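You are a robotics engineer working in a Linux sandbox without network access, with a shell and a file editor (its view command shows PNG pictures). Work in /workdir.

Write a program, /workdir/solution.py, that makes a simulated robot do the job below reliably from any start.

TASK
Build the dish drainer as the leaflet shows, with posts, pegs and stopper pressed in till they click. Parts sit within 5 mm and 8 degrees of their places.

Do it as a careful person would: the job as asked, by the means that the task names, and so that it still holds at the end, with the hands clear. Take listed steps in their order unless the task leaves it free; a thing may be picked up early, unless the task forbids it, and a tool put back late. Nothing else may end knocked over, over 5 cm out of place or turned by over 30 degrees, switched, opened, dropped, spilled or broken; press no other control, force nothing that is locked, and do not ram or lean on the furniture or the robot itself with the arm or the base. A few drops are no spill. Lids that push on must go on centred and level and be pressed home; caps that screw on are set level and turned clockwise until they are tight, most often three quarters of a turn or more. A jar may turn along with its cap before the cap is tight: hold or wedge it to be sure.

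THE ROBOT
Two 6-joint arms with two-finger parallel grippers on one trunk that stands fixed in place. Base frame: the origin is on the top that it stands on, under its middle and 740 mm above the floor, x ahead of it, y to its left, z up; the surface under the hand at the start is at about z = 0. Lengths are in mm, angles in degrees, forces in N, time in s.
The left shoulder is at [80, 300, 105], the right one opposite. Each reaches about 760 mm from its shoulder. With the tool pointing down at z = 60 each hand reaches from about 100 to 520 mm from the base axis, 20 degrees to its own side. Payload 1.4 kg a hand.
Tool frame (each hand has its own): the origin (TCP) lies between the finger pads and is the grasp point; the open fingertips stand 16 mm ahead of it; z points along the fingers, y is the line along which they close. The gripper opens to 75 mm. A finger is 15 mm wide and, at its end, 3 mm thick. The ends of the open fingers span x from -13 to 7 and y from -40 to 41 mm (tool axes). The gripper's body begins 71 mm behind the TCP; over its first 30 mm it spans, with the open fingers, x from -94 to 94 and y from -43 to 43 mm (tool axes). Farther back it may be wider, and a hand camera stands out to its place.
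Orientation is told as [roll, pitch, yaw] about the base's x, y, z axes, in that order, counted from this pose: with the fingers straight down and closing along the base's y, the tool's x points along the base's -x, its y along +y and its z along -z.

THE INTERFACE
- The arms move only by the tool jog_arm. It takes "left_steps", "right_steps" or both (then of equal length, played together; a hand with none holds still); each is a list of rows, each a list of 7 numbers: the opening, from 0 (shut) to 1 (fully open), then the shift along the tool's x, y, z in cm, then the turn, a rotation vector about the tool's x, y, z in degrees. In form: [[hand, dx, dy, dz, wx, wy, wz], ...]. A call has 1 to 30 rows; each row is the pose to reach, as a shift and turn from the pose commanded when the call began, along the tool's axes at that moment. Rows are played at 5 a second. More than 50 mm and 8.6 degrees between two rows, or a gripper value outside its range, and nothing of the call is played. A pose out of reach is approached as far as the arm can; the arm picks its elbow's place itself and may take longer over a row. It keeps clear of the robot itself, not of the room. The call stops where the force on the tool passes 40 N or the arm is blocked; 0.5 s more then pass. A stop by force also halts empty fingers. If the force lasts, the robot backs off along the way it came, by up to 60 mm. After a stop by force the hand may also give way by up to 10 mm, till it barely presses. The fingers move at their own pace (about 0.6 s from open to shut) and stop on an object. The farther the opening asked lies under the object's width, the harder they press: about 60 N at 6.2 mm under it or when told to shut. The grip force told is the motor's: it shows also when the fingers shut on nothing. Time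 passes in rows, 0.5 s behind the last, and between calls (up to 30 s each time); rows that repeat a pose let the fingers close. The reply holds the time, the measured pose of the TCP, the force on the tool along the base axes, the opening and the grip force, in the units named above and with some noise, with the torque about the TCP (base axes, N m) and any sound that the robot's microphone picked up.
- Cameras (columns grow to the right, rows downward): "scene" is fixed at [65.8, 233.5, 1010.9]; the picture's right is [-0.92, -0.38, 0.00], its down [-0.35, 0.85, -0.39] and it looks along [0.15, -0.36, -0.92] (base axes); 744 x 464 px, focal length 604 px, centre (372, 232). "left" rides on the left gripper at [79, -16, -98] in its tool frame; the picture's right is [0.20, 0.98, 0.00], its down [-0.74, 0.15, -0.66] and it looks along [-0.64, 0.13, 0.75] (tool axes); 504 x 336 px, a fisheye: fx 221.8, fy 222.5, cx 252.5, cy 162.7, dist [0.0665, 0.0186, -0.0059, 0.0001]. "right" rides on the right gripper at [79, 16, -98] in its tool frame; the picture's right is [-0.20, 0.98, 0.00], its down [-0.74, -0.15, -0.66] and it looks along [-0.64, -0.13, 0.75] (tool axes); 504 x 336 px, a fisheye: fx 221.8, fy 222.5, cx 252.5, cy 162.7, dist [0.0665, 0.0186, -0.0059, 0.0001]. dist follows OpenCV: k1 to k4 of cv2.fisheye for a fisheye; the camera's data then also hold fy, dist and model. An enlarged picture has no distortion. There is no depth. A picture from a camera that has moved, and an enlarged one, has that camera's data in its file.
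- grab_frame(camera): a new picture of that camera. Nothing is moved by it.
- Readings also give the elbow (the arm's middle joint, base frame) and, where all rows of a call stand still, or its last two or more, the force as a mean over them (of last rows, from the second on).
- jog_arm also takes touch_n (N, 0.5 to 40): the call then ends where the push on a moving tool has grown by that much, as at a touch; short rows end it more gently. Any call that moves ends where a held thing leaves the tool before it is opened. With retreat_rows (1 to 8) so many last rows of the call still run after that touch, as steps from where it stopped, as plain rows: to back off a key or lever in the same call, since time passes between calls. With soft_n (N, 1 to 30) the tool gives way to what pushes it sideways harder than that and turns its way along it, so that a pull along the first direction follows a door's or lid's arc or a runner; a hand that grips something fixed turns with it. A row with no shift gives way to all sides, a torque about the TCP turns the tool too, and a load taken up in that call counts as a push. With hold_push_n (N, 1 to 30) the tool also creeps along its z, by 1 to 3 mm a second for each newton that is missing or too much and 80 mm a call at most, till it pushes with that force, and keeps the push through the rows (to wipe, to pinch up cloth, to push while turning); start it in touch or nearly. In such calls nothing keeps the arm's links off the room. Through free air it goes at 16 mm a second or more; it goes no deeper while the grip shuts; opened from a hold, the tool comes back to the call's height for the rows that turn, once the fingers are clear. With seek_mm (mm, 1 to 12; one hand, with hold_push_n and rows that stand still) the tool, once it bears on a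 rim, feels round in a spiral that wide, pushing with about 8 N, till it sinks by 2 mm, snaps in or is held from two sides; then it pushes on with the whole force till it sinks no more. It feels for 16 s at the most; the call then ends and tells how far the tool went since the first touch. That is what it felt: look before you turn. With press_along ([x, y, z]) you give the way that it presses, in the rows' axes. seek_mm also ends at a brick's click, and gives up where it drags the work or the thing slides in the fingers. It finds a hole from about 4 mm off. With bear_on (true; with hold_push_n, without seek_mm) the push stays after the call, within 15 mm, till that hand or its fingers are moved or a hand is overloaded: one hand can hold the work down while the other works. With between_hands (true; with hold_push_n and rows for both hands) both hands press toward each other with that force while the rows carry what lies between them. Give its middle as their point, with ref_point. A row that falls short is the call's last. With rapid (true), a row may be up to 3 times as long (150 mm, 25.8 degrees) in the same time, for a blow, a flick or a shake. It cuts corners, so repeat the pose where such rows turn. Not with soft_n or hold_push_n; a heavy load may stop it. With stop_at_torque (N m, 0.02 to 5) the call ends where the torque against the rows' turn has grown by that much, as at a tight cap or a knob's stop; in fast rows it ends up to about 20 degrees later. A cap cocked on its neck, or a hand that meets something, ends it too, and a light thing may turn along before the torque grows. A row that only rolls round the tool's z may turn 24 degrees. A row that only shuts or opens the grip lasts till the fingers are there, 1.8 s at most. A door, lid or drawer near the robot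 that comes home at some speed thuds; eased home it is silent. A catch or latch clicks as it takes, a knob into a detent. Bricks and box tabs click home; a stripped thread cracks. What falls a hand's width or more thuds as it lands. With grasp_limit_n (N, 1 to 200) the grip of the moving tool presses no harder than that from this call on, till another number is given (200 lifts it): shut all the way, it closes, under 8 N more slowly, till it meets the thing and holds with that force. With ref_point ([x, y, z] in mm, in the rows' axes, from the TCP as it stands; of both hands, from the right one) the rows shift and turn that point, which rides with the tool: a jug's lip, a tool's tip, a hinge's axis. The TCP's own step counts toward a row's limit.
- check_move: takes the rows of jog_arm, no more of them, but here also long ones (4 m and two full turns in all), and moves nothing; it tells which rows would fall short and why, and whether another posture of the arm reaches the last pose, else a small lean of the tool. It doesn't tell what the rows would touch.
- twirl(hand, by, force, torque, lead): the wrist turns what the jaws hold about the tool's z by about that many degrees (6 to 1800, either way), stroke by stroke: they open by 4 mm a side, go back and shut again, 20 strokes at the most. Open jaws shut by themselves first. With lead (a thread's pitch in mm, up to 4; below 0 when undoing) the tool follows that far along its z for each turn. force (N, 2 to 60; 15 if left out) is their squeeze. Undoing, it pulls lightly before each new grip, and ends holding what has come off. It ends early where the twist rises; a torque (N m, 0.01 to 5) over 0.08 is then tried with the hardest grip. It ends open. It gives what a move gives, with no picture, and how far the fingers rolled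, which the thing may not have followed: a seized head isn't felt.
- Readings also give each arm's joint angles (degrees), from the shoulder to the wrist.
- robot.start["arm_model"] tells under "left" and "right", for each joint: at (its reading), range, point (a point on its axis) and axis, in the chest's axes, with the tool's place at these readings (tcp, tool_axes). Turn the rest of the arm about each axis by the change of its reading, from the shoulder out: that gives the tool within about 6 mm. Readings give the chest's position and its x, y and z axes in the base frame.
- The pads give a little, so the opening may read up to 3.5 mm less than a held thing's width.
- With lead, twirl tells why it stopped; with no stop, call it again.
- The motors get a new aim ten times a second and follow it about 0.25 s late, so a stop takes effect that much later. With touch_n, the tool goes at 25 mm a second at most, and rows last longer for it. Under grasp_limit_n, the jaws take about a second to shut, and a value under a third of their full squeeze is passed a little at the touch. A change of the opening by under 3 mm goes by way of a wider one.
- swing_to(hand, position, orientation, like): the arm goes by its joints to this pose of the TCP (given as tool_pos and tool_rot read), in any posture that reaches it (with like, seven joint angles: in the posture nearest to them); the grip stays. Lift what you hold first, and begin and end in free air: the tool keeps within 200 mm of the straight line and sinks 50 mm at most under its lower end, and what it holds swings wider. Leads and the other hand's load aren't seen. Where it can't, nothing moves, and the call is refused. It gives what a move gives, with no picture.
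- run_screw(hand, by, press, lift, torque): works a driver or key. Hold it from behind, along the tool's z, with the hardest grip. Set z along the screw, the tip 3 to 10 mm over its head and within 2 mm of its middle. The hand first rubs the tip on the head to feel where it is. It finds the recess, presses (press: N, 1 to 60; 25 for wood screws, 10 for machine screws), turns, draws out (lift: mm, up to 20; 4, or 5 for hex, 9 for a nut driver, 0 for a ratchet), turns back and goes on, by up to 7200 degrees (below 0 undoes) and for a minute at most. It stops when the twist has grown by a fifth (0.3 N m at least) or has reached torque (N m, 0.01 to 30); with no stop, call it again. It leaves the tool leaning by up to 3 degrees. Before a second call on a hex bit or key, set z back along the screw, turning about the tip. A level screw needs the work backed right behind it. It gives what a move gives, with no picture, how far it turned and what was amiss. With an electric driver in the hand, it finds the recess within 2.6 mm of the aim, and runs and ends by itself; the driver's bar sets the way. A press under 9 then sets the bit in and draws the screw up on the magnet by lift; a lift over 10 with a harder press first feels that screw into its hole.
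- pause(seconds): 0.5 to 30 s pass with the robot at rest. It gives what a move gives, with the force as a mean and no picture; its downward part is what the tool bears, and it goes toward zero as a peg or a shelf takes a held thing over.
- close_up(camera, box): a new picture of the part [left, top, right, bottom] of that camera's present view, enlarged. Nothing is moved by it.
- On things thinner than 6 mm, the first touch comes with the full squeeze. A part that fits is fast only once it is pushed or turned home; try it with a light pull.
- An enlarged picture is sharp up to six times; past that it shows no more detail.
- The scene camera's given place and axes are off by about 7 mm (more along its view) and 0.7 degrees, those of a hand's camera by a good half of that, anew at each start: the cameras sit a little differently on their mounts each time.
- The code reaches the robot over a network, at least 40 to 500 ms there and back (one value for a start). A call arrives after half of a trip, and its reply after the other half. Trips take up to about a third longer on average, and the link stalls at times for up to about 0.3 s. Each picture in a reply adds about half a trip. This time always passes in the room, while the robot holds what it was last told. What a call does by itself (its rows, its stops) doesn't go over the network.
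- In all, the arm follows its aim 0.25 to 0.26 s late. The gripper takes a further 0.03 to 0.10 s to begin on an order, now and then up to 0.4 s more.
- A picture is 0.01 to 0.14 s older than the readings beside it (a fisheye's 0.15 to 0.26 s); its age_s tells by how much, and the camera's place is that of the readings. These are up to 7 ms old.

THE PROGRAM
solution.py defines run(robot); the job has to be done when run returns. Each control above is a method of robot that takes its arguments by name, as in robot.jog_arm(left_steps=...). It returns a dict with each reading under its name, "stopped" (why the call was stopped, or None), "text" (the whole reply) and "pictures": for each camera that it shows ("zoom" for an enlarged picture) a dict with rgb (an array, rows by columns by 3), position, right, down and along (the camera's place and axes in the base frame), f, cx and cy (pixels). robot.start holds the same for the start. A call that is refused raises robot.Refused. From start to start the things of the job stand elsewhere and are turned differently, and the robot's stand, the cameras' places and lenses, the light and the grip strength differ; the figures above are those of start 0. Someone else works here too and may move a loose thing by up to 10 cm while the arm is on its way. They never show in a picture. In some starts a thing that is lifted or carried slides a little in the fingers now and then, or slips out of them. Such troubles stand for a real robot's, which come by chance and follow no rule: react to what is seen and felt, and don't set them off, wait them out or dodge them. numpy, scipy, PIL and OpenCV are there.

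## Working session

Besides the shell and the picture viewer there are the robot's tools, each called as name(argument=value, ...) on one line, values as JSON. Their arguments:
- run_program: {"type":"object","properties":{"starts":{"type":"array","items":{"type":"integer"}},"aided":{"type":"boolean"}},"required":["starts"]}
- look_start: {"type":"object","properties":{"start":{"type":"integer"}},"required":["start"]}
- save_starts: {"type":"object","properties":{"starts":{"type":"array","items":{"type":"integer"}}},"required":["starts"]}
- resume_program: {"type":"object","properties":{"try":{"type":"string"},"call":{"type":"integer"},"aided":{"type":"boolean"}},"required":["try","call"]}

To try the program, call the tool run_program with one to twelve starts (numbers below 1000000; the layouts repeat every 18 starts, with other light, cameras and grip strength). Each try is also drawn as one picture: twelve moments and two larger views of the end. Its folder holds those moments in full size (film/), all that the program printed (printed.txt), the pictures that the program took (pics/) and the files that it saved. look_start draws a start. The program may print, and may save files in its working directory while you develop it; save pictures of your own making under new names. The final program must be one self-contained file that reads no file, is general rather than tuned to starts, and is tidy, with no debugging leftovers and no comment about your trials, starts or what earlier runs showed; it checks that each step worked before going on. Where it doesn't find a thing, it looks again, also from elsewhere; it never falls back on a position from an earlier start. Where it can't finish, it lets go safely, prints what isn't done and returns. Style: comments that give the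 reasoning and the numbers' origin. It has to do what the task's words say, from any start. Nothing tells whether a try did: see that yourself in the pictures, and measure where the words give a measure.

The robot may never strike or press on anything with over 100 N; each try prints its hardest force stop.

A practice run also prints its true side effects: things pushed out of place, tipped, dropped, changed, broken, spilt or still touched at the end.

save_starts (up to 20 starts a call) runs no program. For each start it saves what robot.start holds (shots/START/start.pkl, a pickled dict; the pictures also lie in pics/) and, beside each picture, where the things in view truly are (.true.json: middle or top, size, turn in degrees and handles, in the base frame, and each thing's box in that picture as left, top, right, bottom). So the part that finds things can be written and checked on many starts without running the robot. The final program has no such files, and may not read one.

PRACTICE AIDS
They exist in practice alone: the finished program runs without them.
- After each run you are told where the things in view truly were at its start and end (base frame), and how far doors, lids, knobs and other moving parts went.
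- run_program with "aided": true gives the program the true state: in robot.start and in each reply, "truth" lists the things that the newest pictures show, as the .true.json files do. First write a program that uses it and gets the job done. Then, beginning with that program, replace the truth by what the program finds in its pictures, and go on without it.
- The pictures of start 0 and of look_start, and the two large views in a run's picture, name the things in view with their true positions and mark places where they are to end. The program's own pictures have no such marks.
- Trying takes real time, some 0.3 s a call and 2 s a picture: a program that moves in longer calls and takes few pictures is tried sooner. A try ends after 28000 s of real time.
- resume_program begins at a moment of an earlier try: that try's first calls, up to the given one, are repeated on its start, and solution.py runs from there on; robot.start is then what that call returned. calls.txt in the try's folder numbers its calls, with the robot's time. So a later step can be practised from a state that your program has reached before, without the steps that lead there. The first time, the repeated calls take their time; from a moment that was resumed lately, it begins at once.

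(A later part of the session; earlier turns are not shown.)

```bash
cd /workdir && cat src/a_base.py src/b_vision.py
```

```text
import math
from functools import cache, cached_property

import numpy as np
import cv2
from scipy.linalg import block_diag
from scipy.spatial.distance import cdist
from scipy.spatial.transform import Rotation

# ---------------------------------------------------------------- rigid motions


def rot(vec):
    """Rotation matrix of a rotation vector in radians."""
    return cv2.Rodrigues(np.asarray(vec, float).reshape(3, 1))[0]


def rotvec(R):
    v = 0.5 * np.array([R[2, 1] - R[1, 2], R[0, 2] - R[2, 0], R[1, 0] - R[0, 1]])
    sine, cosine = math.sqrt(v @ v), 0.5 * (R[0, 0] + R[1, 1] + R[2, 2] - 1)
    if cosine < -0.9:  # near half a turn, v loses the axis
        return Rotation.from_matrix(R[:3, :3]).as_rotvec()
    return v * math.atan2(sine, cosine) / max(sine, 1e-15)


def pose(p=(0, 0, 0), R=None):
    T = np.eye(4)
    T[:3, 3] = p
    if R is not None:
        T[:3, :3] = R
    return T


def inv(T):
    return pose(-T[:3, :3].T @ T[:3, 3], T[:3, :3].T)


def apply(T, pts):
    return np.asarray(pts, float) @ T[:3, :3].T + T[:3, 3]


def rz(deg):
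    return rot([0, 0, math.radians(deg)])


def ry(deg):
    return rot([0, math.radians(deg), 0])


def rx(deg):
    return rot([math.radians(deg), 0, 0])


def flat(x, y, yaw=0.0, z=0.0):
    """Pose of an upright thing."""
    return pose([x, y, z], rz(yaw))


def yaw_of(T):
    return math.degrees(math.atan2(T[1, 0], T[0, 0]))


def wrap(deg, period=360.0):
    return (deg + period / 2) % period - period / 2


def unit(v):
    v = np.asarray(v, float)
    return v / np.maximum(np.linalg.norm(v, axis=-1, keepdims=True), 1e-9)


def gap(A, B):
    """Distance (mm) and angle (degrees) between two poses."""
    return (float(np.linalg.norm(A[:3, 3] - B[:3, 3])),
            math.degrees(np.linalg.norm(rotvec(A[:3, :3].T @ B[:3, :3]))))


def blend(A, B, s):
    R = A[:3, :3] @ rot(s * rotvec(A[:3, :3].T @ B[:3, :3]))
    return pose(A[:3, 3] + s * (B[:3, 3] - A[:3, 3]), R)


def raised(T, dz):
    return pose([0, 0, dz]) @ T


DOWN = np.diag([-1.0, 1.0, -1.0])  # the tool's axes at roll = pitch = yaw = 0


def read_pose(reply, hand):
    R = Rotation.from_euler('xyz', reply[hand + '_tool_rot'], degrees=True).as_matrix()
    return pose(reply[hand + '_tool_pos'], R @ DOWN)


def tool_pose(p, yaw, lean=0.0):
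    """Tool at p with its back towards heading `yaw`; `lean` swings the fingers that way."""
    return pose(p, rz(yaw) @ ry(-lean) @ DOWN)


# ---------------------------------------------------------------- pictures

def soft(x, lo, hi):
    """0 at lo, 1 at hi."""
    return np.clip((x - lo) / (hi - lo), 0, 1)


class View:
    """One picture with its lens. Colours are scaled so that the grey table is about 1, 1, 1."""

    def __init__(self, pic, gain=None):
        self.f = np.array([pic['f'], pic.get('fy', pic['f'])])
        self.c = np.array([pic['cx'], pic['cy']]) - 0.5  # arrays count from a pixel's middle
        self.dist = pic.get('dist') if pic.get('model') == 'fisheye' else None
        self.given = self.placed(pic)
        self.rgb = np.asarray(pic['rgb'])
        self.h, self.w = self.rgb.shape[:2]
        # The lens blurs light, not pixel values: edges are placed in linear light (gamma 2.2).
        img = cv2.GaussianBlur((self.rgb.astype(np.float32) / 255) ** 2.2, (0, 0), 0.6) ** (1 / 2.2) * 255
        self.gain = self.grey_of(img) if gain is None else gain
        self.img = (img / self.gain).astype(np.float32)
        self.light = self.img ** 2.2
        self.maps = {}

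    @staticmethod
    def placed(pic):
        U, _, V = np.linalg.svd(np.array([pic['right'], pic['down'], pic['along']], float).T)
        return pose(pic['position'], U @ V)

    @staticmethod
    def grey_of(img):
        px = img[::3, ::3].reshape(-1, 3)
        px = px[px.min(1) > 25]
        grey = np.ones(3)
        for spread in (0.3, 0.15, 0.08):
            rel = px / grey
            near = px[np.ptp(rel, axis=1) < spread * rel.max(1)]
            if len(near) < 50:
                break
            near = near[near.sum(1) >= np.percentile(near.sum(1), 50)]
            grey = np.median(near / near.mean(1, keepdims=True), 0)
            level = np.percentile(near.mean(1), 35)
        return (grey * level).astype(np.float32)

    def project(self, P):
        P = np.asarray(P, float)
        if self.dist is None:
            return P[..., :2] / np.maximum(P[..., 2:], 1.0) * self.f + self.c
        r = np.maximum(np.hypot(P[..., 0], P[..., 1]), 1e-9)
        th = np.minimum(np.arctan2(r, P[..., 2]), 1.5)
        bent = th * np.polyval(list(self.dist[::-1]) + [1.0], th * th)
        return P[..., :2] * (bent / r)[..., None] * self.f + self.c

    def rays(self, uv):
        xy = (np.asarray(uv, float) - self.c) / self.f
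        if self.dist is None:
            return unit(np.concatenate([xy, np.ones_like(xy[..., :1])], -1))
        bent = np.maximum(np.linalg.norm(xy, axis=-1, keepdims=True), 1e-9)
        th = bent.copy()
        for _ in range(8):
            th = bent / np.polyval(list(self.dist[::-1]) + [1.0], th * th)
        return np.concatenate([xy / bent * np.sin(th), np.cos(th)], -1)

    def inside(self, uv, margin=3):
        ok = ((uv[..., 0] > margin) & (uv[..., 0] < self.w - 1 - margin)
              & (uv[..., 1] > margin) & (uv[..., 1] < self.h - 1 - margin))
        if self.dist is not None:  # the fisheye's image circle ends short of the corners
            ok &= np.linalg.norm(uv - self.c, axis=-1) < 0.5 * self.w - margin - 2
        return ok

    def colour(self, name):
        """How much each pixel looks like that material, 0 to 1."""
        if name not in self.maps:
            self.maps[name] = colour_score(self.img, name).astype(np.float32)
        return self.maps[name]


def colour_score(c, name):
    r, g, b = c[..., 0], c[..., 1], c[..., 2]
    top = np.maximum(np.maximum(r, g), b) + 0.05
    low = np.minimum(np.minimum(r, g), b)
    if name == 'teal':
        return soft((np.minimum(g, b) - r) / top, 0.12, 0.25) * soft((b - g) / top, 0.2, 0.1)
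    if name == 'yellow':
        return soft((np.minimum(r, g) - b) / top, 0.25, 0.42) * soft((r - g) / top, 0.3, 0.2)
    if name == 'purple':
        return soft((b - g) / top, 0.18, 0.35) * soft((r - g) / top, 0.03, 0.12) * soft((b - r) / top, 0.0, 0.1)
    if name == 'pink':
        return soft((r - g) / top, 0.15, 0.32) * soft((b - g) / top, 0.0, 0.07) * soft((r - b) / top, 0.0, 0.1)
    if name == 'wood':
        return (soft((r - b) / top, 0.15, 0.3) * soft((g - b) / top, 0.0, 0.07)
                * soft((r - g) / top, 0.1, 0.2) * soft((r - g) / top, 0.6, 0.5))
    if name == 'blue':
        return soft((b - r) / top, 0.35, 0.5) * soft((b - g) / top, 0.15, 0.25) * soft((g - r) / top, 0.05, 0.15)
    if name == 'paper':
        return soft(low, 0.5, 0.9) * soft((r - b) / top, 0.0, 0.05) * soft((r - b) / top, 0.3, 0.2)
    if name == 'white':
        return soft(low, 0.6, 1.1) * soft(1 - low / top, 0.35, 0.2)
    if name == 'pale':  # white in the hand's shadow
        return soft(low, 0.45, 0.8) * soft(1 - low / top, 0.35, 0.2)
    if name == 'grey':  # white in deep shadow, tinged by the tray
        return soft(low, 0.2, 0.35) * soft(1 - low / top, 0.5, 0.35)
    if name == 'black':
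        return soft(top, 0.8, 0.55) * soft(top - low, 0.3, 0.2)
    raise ValueError(name)


# For each kind of edge: the material on its inner side, and the mix of r, g, b that is larger
# there than outside. A linear mix puts the steepest point of a blurred edge at the true edge.
# Any other kind is the outline of that material: a change of colour, with none of it outside.
EDGE_KINDS = {
    'teal top': ('teal', (0.4, 0.4, 0.4)), 'pink top': ('pink', (0.3, 0.5, 0.4)),
    'wood': ('wood', (1.5, 0.0, -1.5)), 'white': ('pale', (0.5, 0.1, 0.4)),
    'white on teal': ('grey', (2.0, -0.55, -0.5)), 'black': ('black', (-0.33, -0.33, -0.33)),
    'paper': ('paper', (1.5, 0.5, -1.5)), 'teal': ('teal', (-1.0, 0.5, 0.5)),
}


def look_up(img, uv):
    uv = np.asarray(uv, np.float32)
    flat_uv = uv.reshape(uv.shape[0], -1, 2)
    out = cv2.remap(img, flat_uv, None, cv2.INTER_LINEAR, borderMode=cv2.BORDER_REPLICATE)
    return out.reshape(uv.shape[:-1] + img.shape[2:])


# ---------------------------------------------------------------- shapes

def ring(r, z, n=32, at=(0, 0)):
    a = np.arange(n) * 2 * np.pi / n
    return np.stack([at[0] + r * np.cos(a), at[1] + r * np.sin(a), np.full(n, float(z))], 1)


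def oblong(hx, hy, z, corner=0.0, at=(0, 0)):
    """Counter-clockwise rectangle with rounded corners."""
    pts = []
    for k, (sx, sy) in enumerate(((1, 1), (-1, 1), (-1, -1), (1, -1))):
        for a in (np.linspace(0, np.pi / 2, 5) if corner else [0]):
            pts.append([at[0] + sx * (hx - corner) + corner * np.cos(a + k * np.pi / 2),
                        at[1] + sy * (hy - corner) + corner * np.sin(a + k * np.pi / 2), z])
    return np.array(pts, float)


def turned(*profile):
    """Convex turned piece from (radius, height) pairs."""
    return np.vstack([ring(r, z) for r, z in profile])


def block(hx, hy, z0, z1, at=(0, 0)):
    return np.vstack([oblong(hx, hy, z0, at=at), oblong(hx, hy, z1, at=at)])


def along_loop(loop, step):
    """Points and tangents, evenly spread round a closed polygon."""
    seg = np.roll(loop, -1, 0) - loop
    ends = np.cumsum(np.linalg.norm(seg, axis=1))
    n = max(int(ends[-1] / step), 6)
    s = (np.arange(n) + 0.5) * ends[-1] / n
    i = np.searchsorted(ends, s)
    tangent = unit(seg[i])
    return loop[i] + seg[i] - tangent * (ends[i] - s)[:, None], tangent


class Shape:
    """A thing's look: convex pieces, whose outline is used, and sharp edges of faces that look up.

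    A face loop runs counter-clockwise round a face, clockwise round a hole in it.
    """

    def __init__(self, colour, pieces, faces=(), outline=True, low=False):
        self.colour, self.pieces, self.faces = colour, list(pieces), list(faces)
        self.outline, self.low = outline, low


class Body:
    """Shapes at their poses, seen as one rigid thing."""

    def __init__(self, *members):
        self.members = [(m, np.eye(4)) if isinstance(m, Shape) else m for m in members]


def outline_of(piece, T):
    """The corners of a convex piece that form its outline, seen from the origin of T's frame."""
    P = apply(T, piece)
    mid = unit(unit(P).mean(0))
    depth = P @ mid
    if depth.min() < 1.0:
        return None
    a = unit(np.cross(mid, [0.3, 0.9, 0.1]))
    xy = np.stack([P @ a, P @ np.cross(mid, a)], 1) / depth[:, None]
    return piece[cv2.convexHull(xy.astype(np.float32), returnPoints=False)[:, 0]]


def silhouettes(view, shape, S):
    """For each piece of a shape at camera-frame pose S: its distance, its outline, and that in pixels."""
    found = []
    for piece in shape.pieces:
        loop = outline_of(piece, S)
        if loop is not None:
            # A fisheye bends long edges, so these get points in between.
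            dense = np.linspace(loop, np.roll(loop, -1, 0), 8 if np.ptp(loop, axis=0).max() > 40 else 1, False, axis=1)
            uv = view.project(apply(S, dense.reshape(-1, 3)))
            far = np.linalg.norm(apply(S, piece.mean(0))) + 1e4 * shape.low
            found.append((far, loop, np.round(np.clip(uv, -4000, 4000) * 16).astype(np.int32)))
    return found


def edge_points(view, body, T, others=(), blocked=None, spacing=3.5, most=900):
    """The visible edge points of `body` at camera-frame pose T: places, tangents and kinds.

    All pieces, also those of `others` (colour, silhouettes), are painted far to near to tell what is hidden.
    """
    layers = [(s.colour, silhouettes(view, s, T @ L)) for s, L in body.members] + list(others)
    X, tan, kind, owner, sharp = [], [], [], [], []
    for k, (shape, L) in enumerate(body.members):
        eye = inv(T @ L)[:3, 3]
        loops = [(loop, shape.colour, False) for _, loop, _ in layers[k][1] if shape.outline]
        loops += [(loop[::-1], name, True) for loop, name in shape.faces if eye[2] > loop[0, 2] + 5]
        for loop, name, is_face in loops:
            p, t = along_loop(loop, spacing * max(np.linalg.norm(eye), 60.0) / view.f[0])
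            X.append(apply(L, p))
            tan.append(t @ L[:3, :3].T)
            kind += [name] * len(p)
            owner += [k + 1] * len(p)
            sharp += [is_face] * len(p)
    if not X:
        return np.zeros((0, 3)), np.zeros((0, 3)), np.array([], str)
    ids = np.zeros((view.h, view.w), np.uint8)
    paint = [(far, k + 1, uv) for k, (_, pieces) in enumerate(layers) for far, _, uv in pieces]
    for _, k, uv in sorted(paint, key=lambda item: -item[0]):
        cv2.fillPoly(ids, [uv], k, shift=4)
    if blocked is not None:
        ids[blocked] = 255
    X, tan, kind, owner, sharp = np.vstack(X), np.vstack(tan), np.array(kind), np.array(owner), np.array(sharp)
    uv, normal = edge_pixels(view, T, X, tan)
    ok = view.inside(uv) & (apply(T, X)[:, 2] > 5)

    def id_at(offset):
        px = np.round(uv + offset * normal).astype(int)
        return ids[np.clip(px[:, 1], 0, view.h - 1), np.clip(px[:, 0], 0, view.w - 1)]

    inner, outer = id_at(-1.5), id_at(2.2)
    colours = np.array([''] + [colour for colour, _ in layers] + [''] * (255 - len(layers)))
    ok &= (inner == owner) & (outer != 255)
    ok &= np.where(sharp, (outer == owner) | (outer == 0) | (colours[outer] == 'teal'),
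                   colours[outer] != colours[owner])
    kind = np.where((kind == 'white') & (colours[outer] == 'teal'), 'white on teal', kind)
    keep = np.flatnonzero(ok)
    if len(keep) > most:
        keep = keep[np.linspace(0, len(keep) - 1, most).astype(int)]
    return X[keep], tan[keep], kind[keep]


def edge_pixels(view, T, X, tan):
    """Pixels and outward normals; loops run clockwise in the picture, so outward is to the left."""
    uv = view.project(apply(T, X))
    d = unit(view.project(apply(T, X + 0.2 * tan)) - uv)
    return uv, np.stack([d[:, 1], -d[:, 0]], 1)


def nudged(T, x):
    """T after a shift x[:3] and a turn x[3:] along its own axes."""
    return T @ pose(x[:3], rot(x[3:]))


def twist(A, B):
    """The nudge that takes A to B."""
    D = inv(A) @ B
    return np.r_[D[:3, 3], rotvec(D)]


def adjoint(T):
    """Maps a small motion along the axes of T's own frame to the frame that T is given in."""
    R, p = T[:3, :3], T[:3, 3]
    A = np.zeros((6, 6))
    A[:3, :3] = A[3:, 3:] = R
    A[:3, 3:] = np.cross(p, R.T).T
    return A


def spread(shift, turn):
    """Covariance of a pose that is unsure by `shift` (mm) and `turn` (degrees)."""
    return np.diag(np.r_[np.broadcast_to(shift, 3), np.radians(np.broadcast_to(turn, 3))] ** 2)


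def moved_to(cov, T):
    """A covariance along the axes of T's own frame, for the frame that T is given in."""
    return adjoint(T) @ cov @ adjoint(T).T


def pixel_rates(view, T, X):
    """How each point's pixel moves with a nudge of T: points by 2 by 6."""
    uv = view.project(apply(T, X))
    steps = np.diag([0.01] * 3 + [1e-4] * 3)
    return np.stack([(view.project(apply(nudged(T, s), X)) - uv) / s.sum() for s in steps], -1)


def find_edges(view, uv, normal, kind, reach):
    """Along each normal, the offset to the best edge of its kind, and that edge's strength."""
    s = np.arange(-reach - 2.5, reach + 2.51, 0.5)
    line = uv[:, None] + s[None, :, None] * normal[:, None]
    side = np.stack([-normal[:, 1], normal[:, 0]], 1)[:, None]
    light = sum(look_up(view.light, line + k * side) for k in (-0.8, 0, 0.8)) / 3
    c = light ** (1 / 2.2)
    slope = np.zeros((len(uv), len(s) - 8))
    right = np.zeros_like(slope)
    for name in set(kind):
        m = kind == name
        colour, mix = EDGE_KINDS.get(name, (name, None))
        drop = light[m][:, 3:-5] - light[m][:, 5:-3]
        score = colour_score(c[m], colour)
        right[m] = np.maximum(score[:, :-8], score[:, 1:-7])
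        if mix is None:  # dark channels count for more, as they do in the picture's values
            usual = c[m].mean(1, keepdims=True) + 0.15
            slope[m] = np.linalg.norm(drop * (usual.max(-1, keepdims=True) / usual) ** 1.2, axis=-1)
            right[m] *= 1 - np.minimum(score[:, 8:], score[:, 7:-1])
        else:
            slope[m] = drop @ np.array(mix, np.float32)
        if name == 'teal top':  # beyond it lies more of the tray or a hole
            right[m] *= np.maximum(score, soft(c[m].max(-1), 0.45, 0.3))[:, 8:]
    s = s[4:-4]
    peak = (slope[:, 1:-1] >= slope[:, :-2]) & (slope[:, 1:-1] > slope[:, 2:])
    power = np.where(peak, slope[:, 1:-1], 0) * right[:, 1:-1] / (2.2 * c.max(-1)[:, 5:-5] ** 1.2 + 0.05)
    best = np.argmax(np.sqrt(np.maximum(power, 0)) * np.exp(-0.5 * (s[1:-1] / reach) ** 2), 1)
    rows = np.arange(len(uv))
    a, b, d = (slope[rows, best + k] for k in range(3))
    offset = s[best + 1] + 0.25 * (a - d) / np.minimum(a - 2 * b + d, -1e-6)
    return np.clip(offset, -reach, reach), power[rows, best]


class Fit:
    """A body's pose in the camera's frame, and the share and count of its `total` edge points that matched.

    `info` and `pull` are what the picture alone tells: curvature and slope of its log-likelihood at T.
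    """

    def __init__(self, T, info=None, pull=None, share=0.0, count=0, total=0):
        self.T, self.info, self.pull = T, info, pull
        self.share, self.count, self.total = share, count, total
        self.surprise = 0.0  # the squared number of standard deviations from the expected pose

    def shows(self, least=0.45):
        return self.share > least and self.count >= 10

    def denies(self):
        """Enough of the body should be in sight, and it isn't."""
        return self.share < 0.3 and self.total >= 20


def refine(view, body, T, prior, cov, others=(), blocked=None, reaches=(6, 4, 2.5, 2, 2)):
    """Pulls the model's edges onto the picture's, held by the prior pose and its covariance."""
    hold = np.linalg.inv(cov + 1e-12 * np.eye(6))
    px = max(view.f[0] / 450, 1.0) if view.dist is None else 1.0
    for k, reach in enumerate(reaches):
        if k % 2 == 0:
            X, tan, kind = edge_points(view, body, T, others, blocked)
        if len(X) < 8:
            return Fit(T)
        uv, normal = edge_pixels(view, T, X, tan)
        offset, power = find_edges(view, uv, normal, kind, reach * px)
        J = np.einsum('ni,nij->nj', normal, pixel_rates(view, T, X))
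        trust = soft(power, 0.015, 0.07)
        back, x = twist(T, prior), np.zeros(6)
        for scale in (0.6, 0.35, 0.22):
            miss = offset - J @ x
            # Neighbouring points share their errors, so each counts as 0.7 px of noise.
            w = trust / (1 + (miss / (scale * reach * px)) ** 2) ** 2 / (0.7 * px) ** 2
            info = J.T @ (J * w[:, None])
            x = np.linalg.solve(info + hold, J.T @ (w * offset) + hold @ back)
        T = nudged(T, x)
    hit = (np.abs(offset - J @ x) < 0.9 * px) & (trust > 0.3)
    return Fit(T, info, J.T @ (w * (offset - J @ x)), float(hit.mean()), int(hit.sum()), len(hit))


def guesses(view, body, prior, cov, others=(), blocked=None, keep=4):
    """Likely poses: random draws from the prior, scored on blurred edges and drawn again more narrowly."""
    X, tan, kind = edge_points(view, body, prior, others, blocked, most=260)
    if len(X) < 8:
        return []
    rng = np.random.default_rng(1)
    uv, normal = edge_pixels(view, prior, X, tan)
    J = pixel_rates(view, prior, X)
    root = np.linalg.cholesky(cov + 1e-12 * np.eye(6))
    moves = J @ root
    metric = np.einsum('nij,nik->jk', moves, moves) / len(X)
    sizes, axes = np.linalg.eigh(metric)
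    z, width = rng.normal(size=(1500, 6)) * 1.2, math.sqrt(sizes[-1])
    if width < 1.5:  # within the reach of a plain refinement
        return []
    seen = np.ones((view.h, view.w), np.float32) if blocked is None else (~blocked).astype(np.float32)
    for blur in np.geomspace(max(width / 3.5, 1.5), 1.2, 3):
        at = uv + (z @ moves.reshape(-1, 6).T).reshape(len(z), -1, 2)
        score = -0.004 * len(X) * (z ** 2).sum(1)
        for name in set(kind):
            m = kind == name
            colour, mix = EDGE_KINDS.get(name, (name, None))
            level = 0.5 * view.colour(colour) if mix is None or name in ('teal', 'wood') else view.img @ np.float32(mix)
            level = cv2.GaussianBlur(level, (0, 0), blur)
            there = cv2.GaussianBlur(view.colour(colour) * seen, (0, 0), blur)
            step = blur * normal[m]
            drop = look_up(level, at[:, m] - step) - look_up(level, at[:, m] + step)
            score += (np.tanh(drop / 0.15) * look_up(there, at[:, m] - step) * view.inside(at[:, m], 0)).sum(1)
        ranked, best = z[np.argsort(-score)[:300]], []
        while len(ranked) and len(best) < 12:
            best.append(ranked[0])
            d = ranked - ranked[0]
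            ranked = ranked[np.einsum('ni,ij,nj->n', d, metric, d) > (2 * blur) ** 2]
        jitter = axes * np.minimum(0.7, 0.8 * blur / np.sqrt(np.maximum(sizes, 1e-9)))
        z = np.repeat(best, 80, 0)
        z += rng.normal(size=z.shape) @ jitter.T * (np.arange(len(z)) % 80 > 0)[:, None]
    return [nudged(prior, root @ b) for b in best[:keep]]


def locate(view, body, prior, cov, others=(), blocked=None):
    """The best fit of a body near its prior pose."""
    hold = np.linalg.inv(cov + 1e-12 * np.eye(6))
    fits = [refine(view, body, T, prior, cov, others, blocked)
            for T in [prior] + guesses(view, body, prior, cov, others, blocked)]
    for fit in fits:
        x = twist(prior, fit.T)
        fit.surprise = x @ hold @ x
    # Beyond a hundred, more edge points are no more proof: they share their errors.
    weight = 100 / max(100, *(fit.total for fit in fits))
    return max(fits, key=lambda fit: weight * fit.count * (0.5 + fit.share) - 0.7 * fit.surprise)
```

```bash
cd /workdir && cat src/c_parts.py src/d_arm.py
```

```text
# ---------------------------------------------------------------- the kit
# All sizes are in mm, measured in close-ups. A part's origin is the middle of its foot, z is up.
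# On the tray, x runs along its length towards the cups.

TRAY_TOP = 21.0   # top of the sockets and of the two hole strips
TRAY_CORNERS = [(sx * 143.0, sy * 83.0) for sx in (1, -1) for sy in (1, -1)]
TRAY_BOSSES = [(51.0, y) for y in (48.0, 0.0, -48.0)]
TRAY_SLOTS = [-118.0 + 27.0 * i for i in range(6)]
TRAY_POCKETS = [(104.0, 34.0), (104.0, -34.0)]
LEG = 40.0        # half the distance between a hoop's legs
PLUG = 14.0       # length of the plug under a post, a peg, the stopper or a hoop's leg
SHOULDER = 61.0   # height of a seated post's shoulder, which carries the rails
PIN_TOP = 92.0
RAIL = 14.0       # a rail's height; it is 18 wide
LEAFLET_LEAN = 31.5
JAR_LID = 105.0   # mean height of the lids of the neighbouring kit's jars
HOLDER_PLACES = [flat(-132 + 44 * i, 0, z=7) for i in range(7)]  # one empty hole, four posts, two pegs
RACK_PLACES = [flat(-90 + 36 * i, 0, z=7) for i in range(6)]
# The leaflet's steps 2 to 8. The hoops go in from the right, so that the hand has room on its left.
SEATS = ([('stopper', flat(*TRAY_BOSSES[1], z=7))]
         + [('hoop', flat(x, 0, z=7)) for x in TRAY_SLOTS[::-1]]
         + [('post', flat(*at, z=7)) for at in TRAY_CORNERS]
         + [('peg', flat(*at, z=7)) for at in TRAY_BOSSES[::2]]
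         + [('cup', flat(*at, z=5)) for at in TRAY_POCKETS]
         + [('long rail', flat(0, y, 0, SHOULDER)) for y in (83, -83)]
         + [('short rail', flat(x, 0, 90, SHOULDER + RAIL)) for x in (143, -143)])
# How far each part goes down from where it meets its hole or pin.
DEPTH = {'stopper': PLUG, 'post': PLUG, 'peg': PLUG, 'hoop': PLUG, 'cup': 12.0,
         'long rail': PIN_TOP - SHOULDER, 'short rail': PIN_TOP - SHOULDER - RAIL}
PLUGGED = ('stopper', 'post', 'peg')
RAILS = {'long rail': 308.0, 'short rail': 188.0}  # lengths; the holes are 11 from the ends
STEADY = ('cup', *RAILS)  # these can be stood on the table
# The points that have to find a hole or a pin, and how far off they may be: the hole's mouth less the tip.
TIPS = {kind: np.zeros((1, 3)) for kind in PLUGGED}
TIPS.update({'hoop': np.array([[0, LEG, 0], [0, -LEG, 0]]), 'cup': np.array([[20, 24, 0], [-20, -24, 0]])})
TIPS.update({kind: np.array([[s * (length / 2 - 11), 0, 0] for s in (1, -1)]) for kind, length in RAILS.items()})
CATCH = {'stopper': 2.2, 'post': 2.2, 'peg': 2.2, 'hoop': 1.6, 'cup': 2.2, 'long rail': 2.3, 'short rail': 2.3}
# How a part stands in its hole or on its pins: a hoop may lean sideways, a cup may turn a little.
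IN_HOLE = {kind: spread((0.4, 0.4, 0.3), (0.7, 0.7, 0)) for kind in PLUGGED}
IN_HOLE.update({'hoop': spread((0.4, 0.35, 0.3), (0.25, 2.5, 0.4)), 'cup': spread((1.2, 1.2, 0.3), (0.4, 0.4, 2))})
CLICKED = spread((0.15, 0.15, 0.1), (0.2, 0.2, 0))
IN_HOLE.update({kind: spread((0.6, 0.6, 0.4), (1.0, 0.3, 0.3)) for kind in RAILS})


def lying(height, middle, turn):
    """A part turned over, with the point `middle` up its axis at that height above the origin."""
    return pose((0, 0, height), turn) @ pose((0, 0, -middle))


# The ways in which a part comes to rest after a fall.
FALLEN = {
    'stopper': [lying(10, 20, ry(100.4)), lying(19, 19, ry(180))],
    'post': [lying(8, 42, ry(90))], 'peg': [lying(7.9, 53, ry(91))], 'hoop': [lying(5, 42, ry(90))],
    'cup': [lying(22, 40, ry(88)), lying(26, 40, ry(88) @ rz(90)), lying(40, 40, ry(180))],
    **dict.fromkeys(RAILS, [lying(9, RAIL / 2, rx(90))]),
}


def tray_shape():
    faces = []
    for y in (LEG, -LEG):
        faces.append(oblong(79.5, 9, TRAY_TOP, at=(-50.5, y)))
        faces += [ring(4.5, TRAY_TOP, at=(x, y))[::-1] for x in TRAY_SLOTS]
    for at in TRAY_POCKETS:
        faces += [oblong(24.8, 28.8, 16.9, at=at), oblong(22.25, 26.25, 16.9, at=at)[::-1]]
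    for at in TRAY_CORNERS + TRAY_BOSSES:
        faces += [ring(10.4, TRAY_TOP, at=at), ring(5.95, TRAY_TOP, at=at)[::-1]]
    hull = np.vstack([oblong(155, 95, 0, 11.5), oblong(159.8, 99.9, 16.5, 11.5)])
    return Shape('teal', [hull], [(face, 'teal top') for face in faces], low=True)


def arch(*half):
    """A hoop's centre line from its one half, given as (y, z) pairs."""
    return np.array([(0, y, z) for y, z in half] + [(0, -y, z) for y, z in half[::-1]], float)


def hoop_shape():
    path = arch((LEG, 15.3), (LEG, 40), (39.9, 52), (37.1, 61), (33, 67.2), (28.2, 71.4), (20, 74.9), (10, 75.5))
    a = np.arange(12)[:, None] * np.pi / 6
    rings = [p + 4.85 * (np.cos(a) * [1, 0, 0] + np.sin(a) * np.cross(d, [1, 0, 0]))
             for p, d in zip(path, unit(np.gradient(path, axis=0)))]
    tips = [turned((3, 0), (3.7, 2.5), (3.7, 15.3)) + [0, y, 0] for y in (LEG, -LEG)]
    return Shape('white', [np.vstack(rings[i:i + 2]) for i in range(len(rings) - 1)] + tips)


def rail_shape(length, outline):
    holes = [ring(4.85, RAIL, at=(s * (length / 2 - 11), 0))[::-1] for s in (1, -1)]
    faces = [oblong(length / 2, 8.95, RAIL)] + holes
    return Shape('white', [block(length / 2, 9, 0, RAIL)], [(face, 'white') for face in faces], outline)


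def board_shape(hx, hy, height, radius, holes):
    faces = [oblong(hx, hy, height)] + [ring(radius, height, at=at)[::-1] for at in holes]
    return Shape('wood', [block(hx, hy, 0, height)], [(face, 'wood') for face in faces], outline=False, low=True)


def cup_shape():
    wall = np.vstack([oblong(18.7, 22.8, 0, 5), oblong(20.5, 24.6, 2.5, 7), oblong(23.1, 27, 79, 7), oblong(22.1, 26, 80, 6)])
    return Shape('pink', [wall], [(oblong(20.6, 24.6, 78.8, 5)[::-1], 'pink top')])


PLUG_PIECE = turned((3.8, 0), (5, 1.9), (5, PLUG))
SHAPES = {
    'tray': tray_shape(),
    'rack': board_shape(106, 53, 20, 4.5, [(T[0, 3], y) for T in RACK_PLACES for y in (LEG, -LEG)]),
    'holder': board_shape(150, 18, 21, 5.5, [T[:2, 3] for T in HOLDER_PLACES]),
    'stopper': Shape('black', [PLUG_PIECE, turned((10.5, PLUG), (10.5, 18)), turned((7.2, 18), (7.2, 36), (6, 38))]),
    'hoop': hoop_shape(),
    'post': Shape('yellow', [PLUG_PIECE, turned((8, PLUG), (8, 54)), turned((4.1, 54), (4.1, 82), (2.5, 85))]),
    'peg': Shape('purple', [PLUG_PIECE, turned((8.5, PLUG), (7, 99.5), (6, 103), (2.8, 105.8))]),
    'cup': cup_shape(),
    **{kind: rail_shape(length, True) for kind, length in RAILS.items()},
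    **{'laid ' + kind: rail_shape(length, False) for kind, length in RAILS.items()},  # its sides are as grey as the table
    'jar': Shape('blue', [turned((31, 0), (31, 105), (25, 110))]),
    'leaflet': Shape('paper', [block(0.5, 210, 0, 297) @ ry(LEAFLET_LEAN).T], low=True),  # A3
}
# What shows of a part that stands in a hole.
SHAPES.update({'sunk ' + kind: Shape(SHAPES[kind].colour,
                                     [np.maximum(p, [-np.inf, -np.inf, DEPTH[kind]]) for p in SHAPES[kind].pieces],
                                     SHAPES[kind].faces) for kind in PLUGGED + ('hoop', 'cup')})


def finger_pieces(opening):
    """The two fingers in the tool's frame, as the hand camera sees them."""
    tip = np.array([[6.4, -0.1, 14.5], [6.3, 3, 15.6], [-5.4, 0, 14.6], [-5, 3.7, 16]])
    waist = np.array([[6.2, 8, -12], [9.7, 1, -12.1], [-29.4, 0.7, -12.1]])
    root = np.array([[-56.8, 3.1, -58], [6, 27.4, -58], [-10.9, 2, -58], [-58.9, 30, -58]])
    return [(np.vstack(p) + [0, opening / 2, 0]) * [1, side, 1]
            for side in (1, -1) for p in ((tip, waist), (waist, root))]


# For keeping clear of them, things are sets of rounded boxes: (pose, half sizes, radius).

def slab(centre, half, r=0.0, R=None):
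    return pose(centre, R), np.array(half, float) - r, r


def rod(a, b, r):
    a, b = np.array(a, float), np.array(b, float)
    z = unit(b - a)
    x = unit(np.cross(z, [0.3, 0.9, 0.1]))
    return slab((a + b) / 2, [r, r, r + np.linalg.norm(b - a) / 2], r, np.stack([x, np.cross(z, x), z], 1))


def rods(path, r):
    return [rod(a, b, r) for a, b in zip(path, path[1:])]


SOLIDS = {
    'tray': [slab((0, 0, 2), (158, 98, 2))] + [slab((*at, 9), (25, 29, 8)) for at in TRAY_POCKETS]
            + [slab((*at, 11), (10.4, 10.4, 10), 5) for at in TRAY_CORNERS + TRAY_BOSSES]
            + [piece for s in (1, -1) for piece in (slab((s * 157.5, 0, 9), (2.5, 100, 8)),
                                                    slab((0, s * 97.5, 9), (160, 2.5, 8)),
                                                    slab((-50.5, s * LEG, 11), (79.5, 9, 10)))],
    'rack': [slab((0, 0, 10), (106, 53, 10))],
    'holder': [slab((0, 0, 10.5), (150, 18, 10.5))],
    'stopper': [rod((0, 0, 5), (0, 0, 12), 5), rod((0, 0, 20), (0, 0, 31), 7.2)]
               + rods(ring(8.5, 16, 8)[[*range(8), 0]], 2),
    'hoop': rods(arch((LEG, 5), (LEG, 55), (33, 68), (20, 75)), 5),
    'post': [rod((0, 0, 5), (0, 0, 12), 5), rod((0, 0, 20), (0, 0, 48), 8), rod((0, 0, 54), (0, 0, 81), 4)],
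    'peg': [rod((0, 0, 5), (0, 0, 12), 5), rod((0, 0, 20), (0, 0, 98), 8)],
    'cup': [slab((s * 21.5, 0, 40), (1.5, 27, 40), 1.5) for s in (1, -1)]
           + [slab((0, s * 25.5, 40), (23, 1.5, 40), 1.5) for s in (1, -1)],
    **{kind: [slab((0, 0, 7), (length / 2, 9, 7), 3)] for kind, length in RAILS.items()},
    'jar': [slab((0, 0, 50), (19, 32, 62), 12, rz(turn)) for turn in (0, 60, 120)],
    'leaflet': [slab(ry(LEAFLET_LEAN) @ [20, 0, 150], (22, 212, 150), 0, ry(LEAFLET_LEAN))],
}


# ---------------------------------------------------------------- the arms' build
# Lengths and limits follow from robot.start["arm_model"]. The six angles (base, shoulder, elbow,
# wrist pitch, wrist roll, spin) are counted from the pose in which all links point straight up.

BASES = {'left': np.array([60.0, 300, 0]), 'right': np.array([60.0, -300, 0])}
SHOULDER_AT, UPPER, FORE, WRIST = (20.0, 0.0, 105.0), 264.0, 252.3, 73.7
TOOL_AT = np.array([44.0, 0.0, 166.3])
CHAIN = [((0, 0, 0), 2), (SHOULDER_AT, 1), ((0, 0, UPPER), 1), ((0, 0, FORE), 1), ((0, 0, WRIST), 0), ((0, 0, 0), 2)]
JOINT_LOW = np.radians([-148, -88, 12, -74, -88, -118])   # the elbow stays short of straight
JOINT_HIGH = np.radians([148, 118, 161, 101.8, 88, 118])


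def links(base, q):
    """Frames of the six joints and of the tool, for one set of angles or a stack of them."""
    T, frames = pose(base), []
    for k, (step, axis) in enumerate(CHAIN):
        turn = np.tile(pose(step), q.shape[:-1] + (1, 1))
        i, j = (axis + 1) % 3, (axis + 2) % 3
        turn[..., i, i] = turn[..., j, j] = np.cos(q[..., k])
        turn[..., j, i] = np.sin(q[..., k])
        turn[..., i, j] = -turn[..., j, i]
        T = T @ turn
        frames.append(T)
    return frames + [T @ pose(TOOL_AT)]


def angles(base, T):
    """The angles that put the tool at T (or a stack of poses). Out of reach, the elbow's is 0."""
    R = T[..., :3, :3]
    W = T[..., :3, 3] - R @ TOOL_AT - base
    heading = np.arctan2(W[..., 1], W[..., 0])
    c, s = np.cos(heading)[..., None], np.sin(heading)[..., None]
    ahead, side = c * R[..., 0, :] + s * R[..., 1, :], c * R[..., 1, :] - s * R[..., 0, :]
    pitch = np.arctan2(ahead[..., 2], R[..., 2, 2]) % (2 * np.pi)
    r = np.hypot(W[..., 0], W[..., 1]) - WRIST * np.sin(pitch) - SHOULDER_AT[0]
    z = W[..., 2] - WRIST * np.cos(pitch) - SHOULDER_AT[2]
    elbow = np.arccos(np.clip((r * r + z * z - UPPER ** 2 - FORE ** 2) / (2 * UPPER * FORE), -1, 1))
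    shoulder = np.arctan2(r, z) - np.arctan2(FORE * np.sin(elbow), UPPER + FORE * np.cos(elbow))
    return np.stack([heading, shoulder, elbow, pitch - shoulder - elbow,
                     -np.arcsin(np.clip(side[..., 2], -1, 1)), np.arctan2(side[..., 0], side[..., 1])], -1)


def leeway(q):
    """Degrees to the nearest joint limit."""
    return np.degrees(np.minimum(q - JOINT_LOW, JOINT_HIGH - q).min(-1))


def lifted(base, q, height):
    """The posture with the hand that much higher by the shoulder alone, which works from anywhere."""
    return q - np.eye(6)[1] * height / np.linalg.norm((links(base, q)[6][:3, 3] - base)[:2])


def finger_balls(opening):
    """The fingers as balls (x, y, z, radius) in the tool's frame; they slant back and thicken upward."""
    balls = []
    for z in (14, 9, 3, -4, -12, -21, -32, -44, -57):
        back, front, thick = (np.interp(z, (-58, -12, 16), v) for v in ((-59, -29, -5), (6, 10, 6), (29, 8, 3.5)))
        r = thick / 2
        for x in np.linspace(back + r, front - r, max(int((front - back) / max(1.3 * thick, 5)), 2) + 1):
            balls += [(x, side * (opening / 2 + r), z, r) for side in (1, -1)]
    return np.array(balls)


def palm_balls(opening, side):
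    """The gripper's body with its slides, the stick and the camera, and the motor behind them."""
    wide = max(43.0, opening / 2 + 42) - 14
    return np.array([(x, y, -86, 18) for x in (-76, -44, -10) for y in np.linspace(-wide, wide, 5)]
                    + [(x, -side * 16, -108, 15) for x in (10, 35, 60)] + [(84, -side * 16, -102, 24)]
                    + [(-44, 0, z, 38) for z in (-118, -155)])


# Balls along the links, each in the frame of the joint that carries it.
LINK_BALLS = {1: [(0, 0, z, 42) for z in (40, 85, 130, 175, 220)],
              2: [(0, 0, 0, 52), (-45, 0, 45, 50)] + [(-50 + 10 * k, 0, 95 + 38 * k, 40) for k in range(4)],
              3: [(0, 0, 0, 44), (-45, 0, 25, 35), (-40, 0, 74, 38), (-72, 0, 74, 34)]}


def carried(T, balls):
    """Balls given in the frame T, or in each of a stack of frames."""
    balls = np.asarray(balls, float)
    centres = balls[:, :3] @ np.swapaxes(T[..., :3, :3], -1, -2) + T[..., None, :3, 3]
    return np.concatenate([centres, np.broadcast_to(balls[:, 3:], centres.shape[:-1] + (1,))], -1)


def part_balls(kind):
    balls = []
    for T, half, r in SOLIDS[kind]:
        axes = [np.linspace(-h, h, int(2 * h / max(2 * r, 20)) + 2) if h > 0 else [0] for h in half]
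        balls += [(*p, r) for p in apply(T, np.stack(np.meshgrid(*axes), -1).reshape(-1, 3))]
    return np.array(balls)


# The arms' feet with their plates, and the mast between them.
FEET = {name: [slab(b + [0, 0, 3], (36, 100, 3)), slab(b + [0, 0, 35], (40, 40, 35), 10),
               rod(b + [0, 0, 70], b + [0, 0, 100], 52)] for name, b in BASES.items()}
MAST = [rod((0, 0, 0), (0, 0, 30), 52), rod((0, 0, 60), (0, 0, 90), 36), rod((0, 0, 90), (-155, 0, 550), 24),
        slab((-130, 0, 650), (80, 80, 80), 40)]
```

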